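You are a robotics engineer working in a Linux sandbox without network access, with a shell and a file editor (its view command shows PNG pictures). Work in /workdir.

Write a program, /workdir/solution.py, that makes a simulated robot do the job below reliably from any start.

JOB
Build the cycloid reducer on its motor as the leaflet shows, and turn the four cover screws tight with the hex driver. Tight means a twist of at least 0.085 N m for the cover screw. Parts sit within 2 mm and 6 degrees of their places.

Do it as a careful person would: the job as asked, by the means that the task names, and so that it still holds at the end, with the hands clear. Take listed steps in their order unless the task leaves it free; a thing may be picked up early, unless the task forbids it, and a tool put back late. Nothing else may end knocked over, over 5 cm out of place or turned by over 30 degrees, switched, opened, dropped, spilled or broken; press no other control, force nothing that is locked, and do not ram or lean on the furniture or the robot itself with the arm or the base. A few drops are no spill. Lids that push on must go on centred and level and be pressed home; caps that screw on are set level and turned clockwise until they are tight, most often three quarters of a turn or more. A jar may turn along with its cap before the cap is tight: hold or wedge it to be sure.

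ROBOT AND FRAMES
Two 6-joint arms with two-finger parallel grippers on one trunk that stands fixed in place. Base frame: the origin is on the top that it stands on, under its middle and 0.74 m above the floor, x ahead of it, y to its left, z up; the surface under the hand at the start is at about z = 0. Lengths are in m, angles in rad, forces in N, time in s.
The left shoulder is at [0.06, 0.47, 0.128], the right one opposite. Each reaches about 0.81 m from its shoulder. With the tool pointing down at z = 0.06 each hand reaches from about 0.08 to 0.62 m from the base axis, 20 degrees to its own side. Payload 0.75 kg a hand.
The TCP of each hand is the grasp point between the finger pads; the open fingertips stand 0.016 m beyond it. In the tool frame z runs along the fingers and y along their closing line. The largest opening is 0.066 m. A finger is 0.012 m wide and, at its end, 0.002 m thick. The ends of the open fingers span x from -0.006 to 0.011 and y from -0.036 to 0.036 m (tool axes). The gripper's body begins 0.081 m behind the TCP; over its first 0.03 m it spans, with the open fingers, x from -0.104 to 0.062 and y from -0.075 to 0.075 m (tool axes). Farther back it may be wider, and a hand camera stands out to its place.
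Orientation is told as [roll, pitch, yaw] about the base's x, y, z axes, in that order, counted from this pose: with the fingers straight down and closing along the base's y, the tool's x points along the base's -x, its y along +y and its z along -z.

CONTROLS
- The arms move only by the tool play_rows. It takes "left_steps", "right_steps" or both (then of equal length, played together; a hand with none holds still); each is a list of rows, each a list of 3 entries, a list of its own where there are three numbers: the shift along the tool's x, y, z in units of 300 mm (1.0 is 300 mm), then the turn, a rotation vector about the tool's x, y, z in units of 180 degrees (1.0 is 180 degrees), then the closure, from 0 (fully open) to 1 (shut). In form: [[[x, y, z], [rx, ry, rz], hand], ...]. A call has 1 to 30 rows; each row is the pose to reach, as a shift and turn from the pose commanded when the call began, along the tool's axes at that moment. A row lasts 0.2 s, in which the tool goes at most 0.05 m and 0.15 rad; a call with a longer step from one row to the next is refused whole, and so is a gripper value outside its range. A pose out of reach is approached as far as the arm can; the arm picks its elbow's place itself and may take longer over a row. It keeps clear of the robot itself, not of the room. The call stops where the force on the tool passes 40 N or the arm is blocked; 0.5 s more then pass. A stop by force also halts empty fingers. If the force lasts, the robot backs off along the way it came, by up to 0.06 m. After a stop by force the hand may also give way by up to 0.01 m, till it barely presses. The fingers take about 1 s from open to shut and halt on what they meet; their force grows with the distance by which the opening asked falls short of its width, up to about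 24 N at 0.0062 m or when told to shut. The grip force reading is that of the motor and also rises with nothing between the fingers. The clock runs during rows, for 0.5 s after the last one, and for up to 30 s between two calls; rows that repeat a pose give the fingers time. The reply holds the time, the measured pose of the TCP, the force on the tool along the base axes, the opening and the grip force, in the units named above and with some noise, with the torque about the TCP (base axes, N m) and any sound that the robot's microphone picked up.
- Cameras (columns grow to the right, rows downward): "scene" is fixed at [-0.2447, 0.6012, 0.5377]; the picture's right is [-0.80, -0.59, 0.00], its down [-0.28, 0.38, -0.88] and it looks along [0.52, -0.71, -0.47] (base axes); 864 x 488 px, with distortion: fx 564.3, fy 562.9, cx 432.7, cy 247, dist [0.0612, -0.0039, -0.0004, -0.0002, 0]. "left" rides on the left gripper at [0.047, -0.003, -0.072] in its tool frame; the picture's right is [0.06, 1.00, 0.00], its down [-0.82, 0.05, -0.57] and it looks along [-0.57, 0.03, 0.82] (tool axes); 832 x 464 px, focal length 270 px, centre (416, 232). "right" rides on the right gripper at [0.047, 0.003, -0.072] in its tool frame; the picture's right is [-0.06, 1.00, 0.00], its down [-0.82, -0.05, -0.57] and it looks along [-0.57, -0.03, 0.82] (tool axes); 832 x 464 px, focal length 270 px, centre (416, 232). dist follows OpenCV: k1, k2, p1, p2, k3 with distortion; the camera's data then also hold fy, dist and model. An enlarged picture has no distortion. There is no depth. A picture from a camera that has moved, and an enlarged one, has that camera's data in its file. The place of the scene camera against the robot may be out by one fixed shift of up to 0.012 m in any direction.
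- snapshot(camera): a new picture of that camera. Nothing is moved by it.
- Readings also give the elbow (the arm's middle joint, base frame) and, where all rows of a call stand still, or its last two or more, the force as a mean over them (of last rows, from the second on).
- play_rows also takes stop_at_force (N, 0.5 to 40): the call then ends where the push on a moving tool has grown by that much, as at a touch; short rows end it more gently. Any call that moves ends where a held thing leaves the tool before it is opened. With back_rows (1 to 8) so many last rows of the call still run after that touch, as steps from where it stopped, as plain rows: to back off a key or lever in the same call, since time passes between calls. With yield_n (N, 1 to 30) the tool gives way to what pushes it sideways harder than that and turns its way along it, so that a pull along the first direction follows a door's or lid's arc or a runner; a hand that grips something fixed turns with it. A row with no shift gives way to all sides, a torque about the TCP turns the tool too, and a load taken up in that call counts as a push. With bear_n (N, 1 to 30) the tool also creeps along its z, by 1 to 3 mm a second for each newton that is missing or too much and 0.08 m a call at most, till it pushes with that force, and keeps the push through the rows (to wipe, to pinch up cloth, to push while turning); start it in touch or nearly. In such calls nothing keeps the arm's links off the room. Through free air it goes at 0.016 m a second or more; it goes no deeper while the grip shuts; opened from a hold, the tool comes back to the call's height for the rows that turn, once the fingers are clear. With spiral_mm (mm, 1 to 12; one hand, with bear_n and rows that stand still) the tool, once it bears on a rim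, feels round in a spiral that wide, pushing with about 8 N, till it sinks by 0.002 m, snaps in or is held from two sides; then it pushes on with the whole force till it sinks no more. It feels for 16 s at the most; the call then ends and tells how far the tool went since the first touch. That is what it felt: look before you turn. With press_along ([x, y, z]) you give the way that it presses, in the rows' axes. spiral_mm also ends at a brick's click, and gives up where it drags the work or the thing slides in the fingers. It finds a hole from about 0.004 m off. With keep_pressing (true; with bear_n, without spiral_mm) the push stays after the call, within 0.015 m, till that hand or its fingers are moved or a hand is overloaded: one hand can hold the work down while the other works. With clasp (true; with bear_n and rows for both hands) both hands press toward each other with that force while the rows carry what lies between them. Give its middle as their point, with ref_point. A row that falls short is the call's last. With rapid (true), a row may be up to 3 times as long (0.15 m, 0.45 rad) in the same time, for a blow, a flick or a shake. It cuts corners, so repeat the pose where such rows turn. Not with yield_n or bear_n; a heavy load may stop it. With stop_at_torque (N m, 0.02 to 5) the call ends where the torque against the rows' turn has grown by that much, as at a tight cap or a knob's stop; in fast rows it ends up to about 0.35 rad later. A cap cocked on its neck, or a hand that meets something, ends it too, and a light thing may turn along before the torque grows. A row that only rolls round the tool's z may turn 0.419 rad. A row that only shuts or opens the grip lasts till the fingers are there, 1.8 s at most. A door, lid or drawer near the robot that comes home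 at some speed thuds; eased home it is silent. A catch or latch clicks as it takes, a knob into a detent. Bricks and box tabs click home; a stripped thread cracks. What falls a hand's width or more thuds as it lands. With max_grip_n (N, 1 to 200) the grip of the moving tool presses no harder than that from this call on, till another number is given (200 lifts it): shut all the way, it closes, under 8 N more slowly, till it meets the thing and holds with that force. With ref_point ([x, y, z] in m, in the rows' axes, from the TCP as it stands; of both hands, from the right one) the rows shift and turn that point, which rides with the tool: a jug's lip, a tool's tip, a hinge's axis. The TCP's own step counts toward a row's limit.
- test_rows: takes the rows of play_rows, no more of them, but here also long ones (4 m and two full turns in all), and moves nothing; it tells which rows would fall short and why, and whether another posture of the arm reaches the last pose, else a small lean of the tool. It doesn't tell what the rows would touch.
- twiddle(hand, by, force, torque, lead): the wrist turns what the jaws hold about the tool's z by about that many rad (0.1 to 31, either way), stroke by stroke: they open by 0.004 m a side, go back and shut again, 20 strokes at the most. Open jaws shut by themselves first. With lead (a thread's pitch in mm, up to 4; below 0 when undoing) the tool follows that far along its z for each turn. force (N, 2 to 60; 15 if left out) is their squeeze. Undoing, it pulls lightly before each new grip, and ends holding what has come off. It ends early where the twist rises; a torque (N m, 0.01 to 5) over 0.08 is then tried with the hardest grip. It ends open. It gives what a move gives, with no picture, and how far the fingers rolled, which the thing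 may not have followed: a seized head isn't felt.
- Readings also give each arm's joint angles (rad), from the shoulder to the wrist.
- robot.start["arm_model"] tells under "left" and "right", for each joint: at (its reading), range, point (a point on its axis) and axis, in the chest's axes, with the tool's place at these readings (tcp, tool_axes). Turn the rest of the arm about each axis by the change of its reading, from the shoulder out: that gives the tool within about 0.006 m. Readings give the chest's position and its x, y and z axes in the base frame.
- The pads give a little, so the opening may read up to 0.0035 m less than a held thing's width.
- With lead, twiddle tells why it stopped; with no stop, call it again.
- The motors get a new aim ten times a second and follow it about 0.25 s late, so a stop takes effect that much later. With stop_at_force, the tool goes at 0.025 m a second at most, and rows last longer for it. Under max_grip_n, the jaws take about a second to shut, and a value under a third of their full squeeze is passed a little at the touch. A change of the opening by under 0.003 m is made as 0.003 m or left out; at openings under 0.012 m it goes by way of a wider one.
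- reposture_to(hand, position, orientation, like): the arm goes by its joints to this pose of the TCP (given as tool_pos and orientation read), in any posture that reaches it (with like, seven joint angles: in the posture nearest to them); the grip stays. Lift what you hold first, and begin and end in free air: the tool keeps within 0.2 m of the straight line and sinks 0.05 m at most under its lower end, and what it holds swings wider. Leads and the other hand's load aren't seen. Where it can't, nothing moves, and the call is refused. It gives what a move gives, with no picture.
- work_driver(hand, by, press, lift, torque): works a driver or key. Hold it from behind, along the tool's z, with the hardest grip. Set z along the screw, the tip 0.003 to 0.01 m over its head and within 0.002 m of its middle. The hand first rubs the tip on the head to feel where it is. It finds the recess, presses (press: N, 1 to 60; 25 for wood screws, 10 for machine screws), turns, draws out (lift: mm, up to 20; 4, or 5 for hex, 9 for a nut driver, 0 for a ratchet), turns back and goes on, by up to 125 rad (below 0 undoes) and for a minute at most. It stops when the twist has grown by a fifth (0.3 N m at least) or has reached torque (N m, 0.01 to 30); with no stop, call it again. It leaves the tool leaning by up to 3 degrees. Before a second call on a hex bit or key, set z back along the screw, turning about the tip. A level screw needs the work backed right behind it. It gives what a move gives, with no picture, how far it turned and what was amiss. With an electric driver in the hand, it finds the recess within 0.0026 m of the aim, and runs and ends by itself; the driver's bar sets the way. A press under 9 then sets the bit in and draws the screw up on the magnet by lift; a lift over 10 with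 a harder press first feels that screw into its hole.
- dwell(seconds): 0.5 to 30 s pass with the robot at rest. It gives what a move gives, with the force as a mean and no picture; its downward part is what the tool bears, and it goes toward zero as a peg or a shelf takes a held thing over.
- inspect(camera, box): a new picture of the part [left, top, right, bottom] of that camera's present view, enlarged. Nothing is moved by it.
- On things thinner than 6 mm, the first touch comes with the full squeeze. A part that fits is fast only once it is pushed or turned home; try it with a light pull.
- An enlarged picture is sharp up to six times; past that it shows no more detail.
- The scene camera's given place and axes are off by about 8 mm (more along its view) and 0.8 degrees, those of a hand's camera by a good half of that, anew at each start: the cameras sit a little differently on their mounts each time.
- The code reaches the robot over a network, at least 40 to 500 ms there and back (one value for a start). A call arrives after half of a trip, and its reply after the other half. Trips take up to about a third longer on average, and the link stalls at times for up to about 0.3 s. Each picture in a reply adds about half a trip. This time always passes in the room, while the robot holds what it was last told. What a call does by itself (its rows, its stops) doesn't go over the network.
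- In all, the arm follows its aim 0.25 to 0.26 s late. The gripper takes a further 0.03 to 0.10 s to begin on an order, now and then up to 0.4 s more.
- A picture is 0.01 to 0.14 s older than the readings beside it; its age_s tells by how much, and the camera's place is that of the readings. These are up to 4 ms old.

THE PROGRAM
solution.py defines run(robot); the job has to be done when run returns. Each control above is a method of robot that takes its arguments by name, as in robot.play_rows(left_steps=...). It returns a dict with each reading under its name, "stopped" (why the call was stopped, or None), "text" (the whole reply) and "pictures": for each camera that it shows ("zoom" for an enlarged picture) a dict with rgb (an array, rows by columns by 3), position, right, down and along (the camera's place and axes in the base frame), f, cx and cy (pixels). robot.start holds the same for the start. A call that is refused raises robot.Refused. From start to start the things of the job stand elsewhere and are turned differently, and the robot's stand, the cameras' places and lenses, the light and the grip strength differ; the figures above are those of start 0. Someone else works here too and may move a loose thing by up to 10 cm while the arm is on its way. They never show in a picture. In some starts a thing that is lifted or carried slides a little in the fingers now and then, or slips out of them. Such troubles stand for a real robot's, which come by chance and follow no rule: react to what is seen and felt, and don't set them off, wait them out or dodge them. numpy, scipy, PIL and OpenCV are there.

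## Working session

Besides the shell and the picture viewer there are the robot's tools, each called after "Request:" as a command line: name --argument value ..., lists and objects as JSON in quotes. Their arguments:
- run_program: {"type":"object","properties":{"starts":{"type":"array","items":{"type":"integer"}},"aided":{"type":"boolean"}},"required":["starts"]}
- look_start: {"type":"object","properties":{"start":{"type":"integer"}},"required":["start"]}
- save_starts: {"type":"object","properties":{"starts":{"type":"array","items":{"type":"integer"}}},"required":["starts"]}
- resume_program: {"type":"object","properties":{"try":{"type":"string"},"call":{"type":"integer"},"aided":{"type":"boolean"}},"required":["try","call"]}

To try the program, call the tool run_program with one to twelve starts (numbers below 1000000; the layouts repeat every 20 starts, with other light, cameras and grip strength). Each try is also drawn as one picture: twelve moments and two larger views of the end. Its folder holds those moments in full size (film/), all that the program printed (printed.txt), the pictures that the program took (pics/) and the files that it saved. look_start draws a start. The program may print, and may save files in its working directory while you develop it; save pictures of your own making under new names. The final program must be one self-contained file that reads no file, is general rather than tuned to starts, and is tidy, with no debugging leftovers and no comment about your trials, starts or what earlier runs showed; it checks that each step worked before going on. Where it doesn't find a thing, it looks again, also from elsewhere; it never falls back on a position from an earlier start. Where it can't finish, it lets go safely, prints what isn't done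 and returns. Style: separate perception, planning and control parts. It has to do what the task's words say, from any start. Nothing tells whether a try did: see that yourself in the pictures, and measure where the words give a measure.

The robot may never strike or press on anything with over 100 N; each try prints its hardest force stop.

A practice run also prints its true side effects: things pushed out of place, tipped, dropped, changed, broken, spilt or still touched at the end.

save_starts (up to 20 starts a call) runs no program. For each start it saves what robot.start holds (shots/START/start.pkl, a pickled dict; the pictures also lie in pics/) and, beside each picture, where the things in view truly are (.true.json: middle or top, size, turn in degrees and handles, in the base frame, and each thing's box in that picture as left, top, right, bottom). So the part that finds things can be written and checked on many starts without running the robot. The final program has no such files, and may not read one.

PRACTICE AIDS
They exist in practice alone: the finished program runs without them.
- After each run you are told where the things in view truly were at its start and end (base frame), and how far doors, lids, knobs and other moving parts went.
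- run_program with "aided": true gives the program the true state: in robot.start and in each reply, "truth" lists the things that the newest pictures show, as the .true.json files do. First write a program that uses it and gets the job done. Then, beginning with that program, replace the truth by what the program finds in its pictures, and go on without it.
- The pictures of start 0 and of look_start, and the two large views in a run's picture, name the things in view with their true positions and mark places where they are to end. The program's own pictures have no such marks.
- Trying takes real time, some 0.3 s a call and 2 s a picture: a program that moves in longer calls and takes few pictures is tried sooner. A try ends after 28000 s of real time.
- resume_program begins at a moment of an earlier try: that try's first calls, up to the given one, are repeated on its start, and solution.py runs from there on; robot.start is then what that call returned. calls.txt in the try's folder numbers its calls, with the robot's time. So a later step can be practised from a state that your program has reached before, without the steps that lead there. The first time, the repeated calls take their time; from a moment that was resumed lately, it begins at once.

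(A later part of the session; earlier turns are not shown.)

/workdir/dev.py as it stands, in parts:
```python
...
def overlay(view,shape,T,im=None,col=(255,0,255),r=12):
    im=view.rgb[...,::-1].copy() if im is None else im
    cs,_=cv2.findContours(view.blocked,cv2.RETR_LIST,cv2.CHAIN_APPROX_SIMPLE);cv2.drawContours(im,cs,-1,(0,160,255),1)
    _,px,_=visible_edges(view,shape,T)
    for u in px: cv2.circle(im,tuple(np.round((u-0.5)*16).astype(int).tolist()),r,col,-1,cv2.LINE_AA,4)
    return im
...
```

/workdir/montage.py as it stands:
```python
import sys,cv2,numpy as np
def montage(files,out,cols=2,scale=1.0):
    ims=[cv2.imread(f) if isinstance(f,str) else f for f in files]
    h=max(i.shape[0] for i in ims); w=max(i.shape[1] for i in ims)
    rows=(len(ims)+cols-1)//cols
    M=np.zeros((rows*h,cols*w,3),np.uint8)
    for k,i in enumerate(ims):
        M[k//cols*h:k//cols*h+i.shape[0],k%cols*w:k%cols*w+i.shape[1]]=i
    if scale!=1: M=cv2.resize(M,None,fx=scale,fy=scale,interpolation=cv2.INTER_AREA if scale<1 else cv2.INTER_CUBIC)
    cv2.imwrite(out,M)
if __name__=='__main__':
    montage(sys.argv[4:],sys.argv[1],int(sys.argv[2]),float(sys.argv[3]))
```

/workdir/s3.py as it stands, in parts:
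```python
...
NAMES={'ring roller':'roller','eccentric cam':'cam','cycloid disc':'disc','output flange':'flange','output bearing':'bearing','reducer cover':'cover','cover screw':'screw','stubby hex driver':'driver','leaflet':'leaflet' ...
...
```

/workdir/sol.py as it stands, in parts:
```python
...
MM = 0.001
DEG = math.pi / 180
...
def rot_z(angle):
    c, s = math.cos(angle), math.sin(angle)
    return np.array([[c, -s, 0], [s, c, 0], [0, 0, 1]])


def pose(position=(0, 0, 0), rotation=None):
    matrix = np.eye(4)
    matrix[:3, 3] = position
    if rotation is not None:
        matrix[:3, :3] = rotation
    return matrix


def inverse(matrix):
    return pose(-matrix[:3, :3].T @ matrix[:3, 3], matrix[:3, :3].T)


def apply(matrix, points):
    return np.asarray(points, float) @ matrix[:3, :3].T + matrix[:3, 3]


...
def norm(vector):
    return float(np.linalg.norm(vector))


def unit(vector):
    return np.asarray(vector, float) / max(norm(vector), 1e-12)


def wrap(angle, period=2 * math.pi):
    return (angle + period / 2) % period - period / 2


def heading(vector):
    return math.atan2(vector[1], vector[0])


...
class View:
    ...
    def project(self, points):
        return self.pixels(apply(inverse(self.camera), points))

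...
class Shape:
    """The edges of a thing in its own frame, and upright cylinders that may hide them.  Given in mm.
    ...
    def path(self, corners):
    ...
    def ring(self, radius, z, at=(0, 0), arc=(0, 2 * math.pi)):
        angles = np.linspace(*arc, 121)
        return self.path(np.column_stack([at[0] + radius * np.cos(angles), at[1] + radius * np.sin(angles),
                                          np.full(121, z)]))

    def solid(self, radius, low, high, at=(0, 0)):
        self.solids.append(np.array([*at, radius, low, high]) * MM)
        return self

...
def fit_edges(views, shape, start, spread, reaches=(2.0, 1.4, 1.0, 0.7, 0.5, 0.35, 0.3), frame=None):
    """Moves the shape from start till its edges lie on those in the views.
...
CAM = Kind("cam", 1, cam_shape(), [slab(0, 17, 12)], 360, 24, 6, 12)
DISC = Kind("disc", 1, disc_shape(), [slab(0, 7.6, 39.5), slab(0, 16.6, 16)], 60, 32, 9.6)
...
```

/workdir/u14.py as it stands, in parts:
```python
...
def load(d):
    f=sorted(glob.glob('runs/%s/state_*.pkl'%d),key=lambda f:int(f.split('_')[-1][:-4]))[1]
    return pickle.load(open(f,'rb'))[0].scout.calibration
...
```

View /workdir/v/m.png

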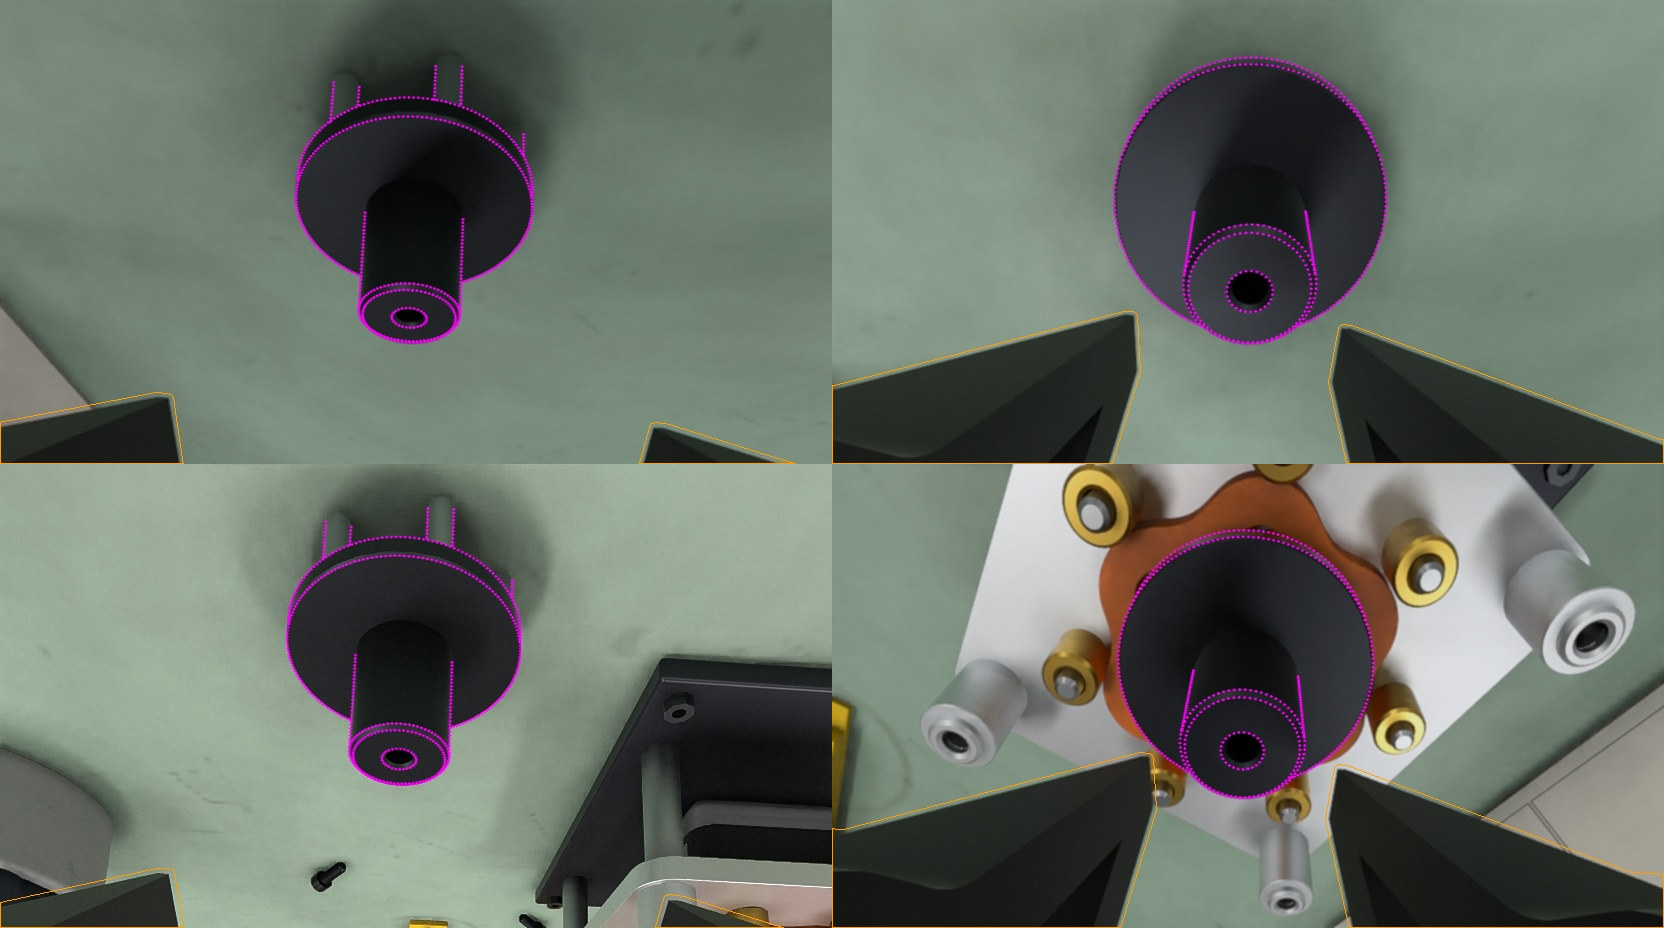

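```bash
cd /workdir && for d in runs/04[24]_start*; do echo $d $(grep -h "resting_flange\|held_flange\|seated_flange" $d/log.txt | sed -E 's/.*[0-9]+_([a-z]+)_.*yaw ([-0-9.]+).*/\1 \2/') '|' $(grep -h "resting_cam\|held_cam\|seated_cam" $d/log.txt | sed -E 's/.*[0-9]+_([a-z]+)_.*yaw ([-0-9.]+).*/\1 \2/') '|' $(grep -h "held_disc" $d/log.txt | head -1| sed -E 's/.*\/[0-9]+ (\[[^]]*\]).*/\1/'); done | cut -c1-220; sed -n '/===== flange/,/insert/p' runs/044_start4/log.txt | cut -c1-150; python3 montage.py v/m.png 2 1 runs/044_start4/fits/*9_held_flange.jpg runs/044_start7/fits/*held_flange.jpg
```

```text
runs/042_start0 resting 0.4 held 0.6 held 0.6 held 0.0 held 0.0 seated -0.6 | resting 1.0 held 1.0 held 1.5 held 1.4 held 1.8 held 1.6 seated 4.7 | [ 0. -0.2 -0.1 0.2 -0.2 0. ]
runs/042_start1 resting -0.3 held -0.1 held 0.4 seated -0.3 | resting -0.5 held -0.6 held -0.8 held -0.5 held -0.3 held -0.4 seated 0.7 | [-0.8 -1.1 1.2 -0. -0. 0.1]
runs/042_start3 resting 0.1 held -0.1 held -0.5 held -0.4 seated 0.2 | resting -0.6 held -1.3 held -3.7 seated 3.5 | [ 1.7 -1.2 1.1 -0.1 0.3 0.1]
runs/042_start5 resting 0.2 held 0.4 held 0.4 held 0.5 held 0.4 seated 0.0 | resting -0.5 held 0.0 held -0.3 seated -0.8 | [ 0.3 -0. 0.9 -0.2 -0.1 -0.1]
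runs/044_start16 resting -0.1 held -0.5 held -0.5 seated -0.1 | resting -0.9 held -0.0 seated 2.1 | [-0. 1. 0.1 -0.1 -0.3 -0. ]
runs/044_start2 resting -0.7 held -0.3 held -0.3 seated 0.0 | resting 0.3 held -0.2 seated -0.3 | [-0.5 0. 0.1 -0.1 0.2 -0. ]
runs/044_start4 resting -1.6 held 3.3 held 3.4 seated 6.3 | resting -2.6 resting -1.7 held -1.6 seated -2.0 | [-0.3 0.7 -0.2 0. 0.1 0. ]
runs/044_start7 resting 0.0 held 0.1 seated 0.2 | resting -0.4 held -0.4 seated -1.1 | [ 0.4 1.7 0.2 -0.1 0.2 0.2]
[530 817s] fit ===== flange 0
[533 823s]  087_fallen_flange 0.60/519 [ -1.6  -0.6  -0.2  -0.1   0.8 -14.6] true-err [ 2.6 -6.3 -0.2] yaw -1.6 tilt 0 0.1s
[533 823s]  take left flange at [441. 323.  25.] lean 11 cost 0.2
[536 827s]   088_resting_flange 0.74/459 [-0.1  0.8 -0.1 -0.2 -0.1  0. ] true-err [ 2.6 -5.5 -0.3] yaw -1.6 tilt 0 0.0s
[539 830s]   sink -> [-0.2 -0.4 -1.7  0.   0.2 -0.2] trim [-1.1  1.2 -0.4]
[547 840s]   lower -> [-0.6  0.1 -1.6 -0.   0.   0.2] F[1.2, 0.1, 1.4]
[549 843s]  take -> w 24.3
[550 847s]  insert left lean 12
```

View /workdir/v/m.png

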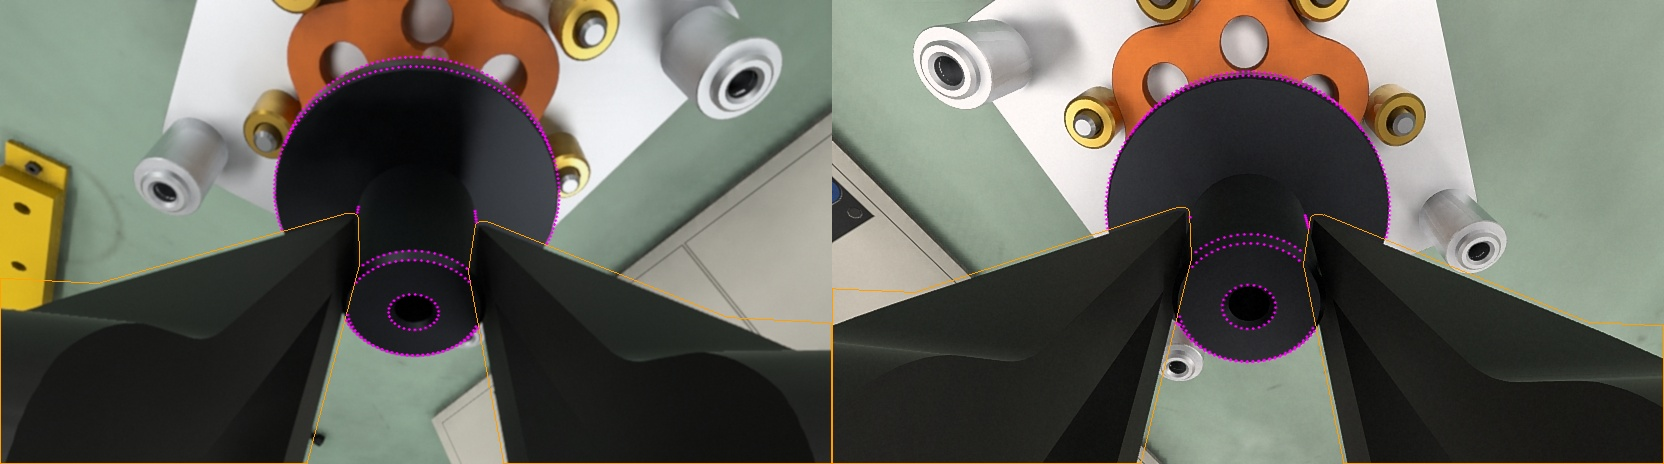

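```bash
cd /workdir && cat > u24.py <<'E'
import sys,glob
from dev import *
def cam_top(occ=3.9):
    s=Shape(0.4).ring(11.9,17).solid(occ,16,40,(-3,0))
    return s.ring(5.55,17,(-3,0),(-2.37,2.37)).path([[-7,-3.7,17],[-7,3.7,17]])
ims=[]
for d in sorted(glob.glob('runs/04[24]_start*')):
    gauge=None
    for f in sorted(glob.glob(d+'/fits/*seated_disc.pkl'))[:1]+sorted(glob.glob(d+'/fits/*seated_cam.pkl'))[:1]:
        name,a,kw,P,truth=pickle.load(open(f,'rb'));view,k,seat=a[:3]
        t=[t for t in truth if NAMES.get(t['name'])=='cam'][0]
        mh=wrap(heading(seat[:3,0])+math.pi/2,CAM.period if k is CAM else DISC.period)-(0 if k is CAM else -30*DEG);mh=wrap(mh,60*DEG)
        out=[]
        for mode in (0,1):
            s=cam_top();g=pose(P[:3,3],rot_z(-math.pi/2+mh))
            if mode:
                eye=apply(inverse(g),view.camera[:3,3]);b=s.points-(-.003,0,0);rad=np.hypot(*s.points[:,:2].T)
                keep=(rad>.0115)|(b[:,:2]@unit(eye[:2])>-.0005);s.points=s.points[keep];s.tangents=s.tangents[keep]
            top=pose(apply(g,[0,0,.017]))
            fits=[fit_edges([view],s,g@pose(rotation=rot_z(y*DEG)),[.001,.001,.001,.005,.005,.2],(.8,.6,.4,.3,.25,.2,.2),top) for y in (-12,-6,0,6,12)]
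            r=max(fits,key=lambda r:r.share)
            out.append('%5.1f %.2f (%s)'%((heading(r.pose[:3,0])+math.pi/2-mh)/DEG-(t['yaw']+90),r.share,' '.join('%.0f'%((heading(q.pose[:3,0])+math.pi/2-mh)/DEG) for q in fits)))
        print(f[5:15],k.name,'true',t['yaw']+90,'err',*out)
        im=overlay(view,s,r.pose,r=6);c=view.project(top[:3,3]).astype(int);h=int(14*view.f*MM/norm(top[:3,3]-view.camera[:3,3]))
        ims.append(cv2.resize(im[max(c[1]-h,0):c[1]+h,c[0]-h:c[0]+h],(300,300),interpolation=cv2.INTER_CUBIC))
cv2.imwrite('v/m.png',np.vstack([np.hstack(ims[i:i+4]) for i in range(0,len(ims),4)]))
E
python3 u24.py
```

```text
042_start0 disc true 1.0 err   1.7 0.88 (2 3 3 3 4)  -1.8 0.88 (-1 -0 1 2 2)
042_start0 cam true -2.0 err   8.2 0.83 (5 5 5 6 7)   9.8 0.90 (6 7 7 7 8)
042_start1 disc true 0.0 err  -0.5 0.78 (-1 -0 -0 2 2)   0.2 0.83 (-1 -0 -0 0 1)
042_start1 cam true -2.0 err  -2.2 0.83 (-4 -4 -3 -2 15)  15.9 0.86 (-8 -8 -6 -4 14)
042_start3 disc true -9.0 err   2.4 0.94 (-7 -7 -7 -7 -6)   1.9 0.93 (-7 -7 -7 -7 -7)
042_start3 cam true 0.0 err   5.3 0.90 (4 5 5 6 6)   5.8 0.93 (6 6 6 6 6)
042_start5 disc true 1.0 err  -0.3 0.98 (1 1 1 1 1)  -0.1 0.99 (1 1 1 1 1)
042_start5 cam true 1.0 err   2.6 0.80 (-1 -1 -0 -0 4)  -2.7 0.82 (-2 -2 -2 -1 3)
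044_start1 disc true -8.0 err  -0.1 0.87 (-9 -9 -8 -7 -7)  -0.1 0.91 (-9 -8 -8 -7 -7)
044_start1 cam true 0.0 err   2.8 0.93 (3 3 3 9 9)   2.9 0.97 (3 3 3 10 10)
044_start2 disc true -2.0 err   3.0 0.91 (0 0 1 1 1)   3.3 0.93 (1 1 1 1 1)
044_start2 cam true 0.0 err -13.1 0.86 (-13 1 1 1 1)   1.9 0.89 (-13 -13 2 2 9)
044_start4 disc true 1.0 err  -3.0 0.77 (-2 -2 -2 -1 -1)  -3.4 0.80 (-2 -2 -2 -1 -1)
044_start4 cam true 1.0 err  -1.2 0.86 (-12 -12 -0 -0 11) -12.6 0.88 (-12 -12 -2 -2 11)
044_start7 disc true 0.0 err   2.0 0.82 (-6 -6 -5 2 14)  -6.7 0.82 (-7 -7 -6 -6 14)
044_start7 cam true 0.0 err  -3.5 0.85 (-3 -2 -2 -2 14) -11.0 0.88 (-11 -11 -11 -10 14)
```

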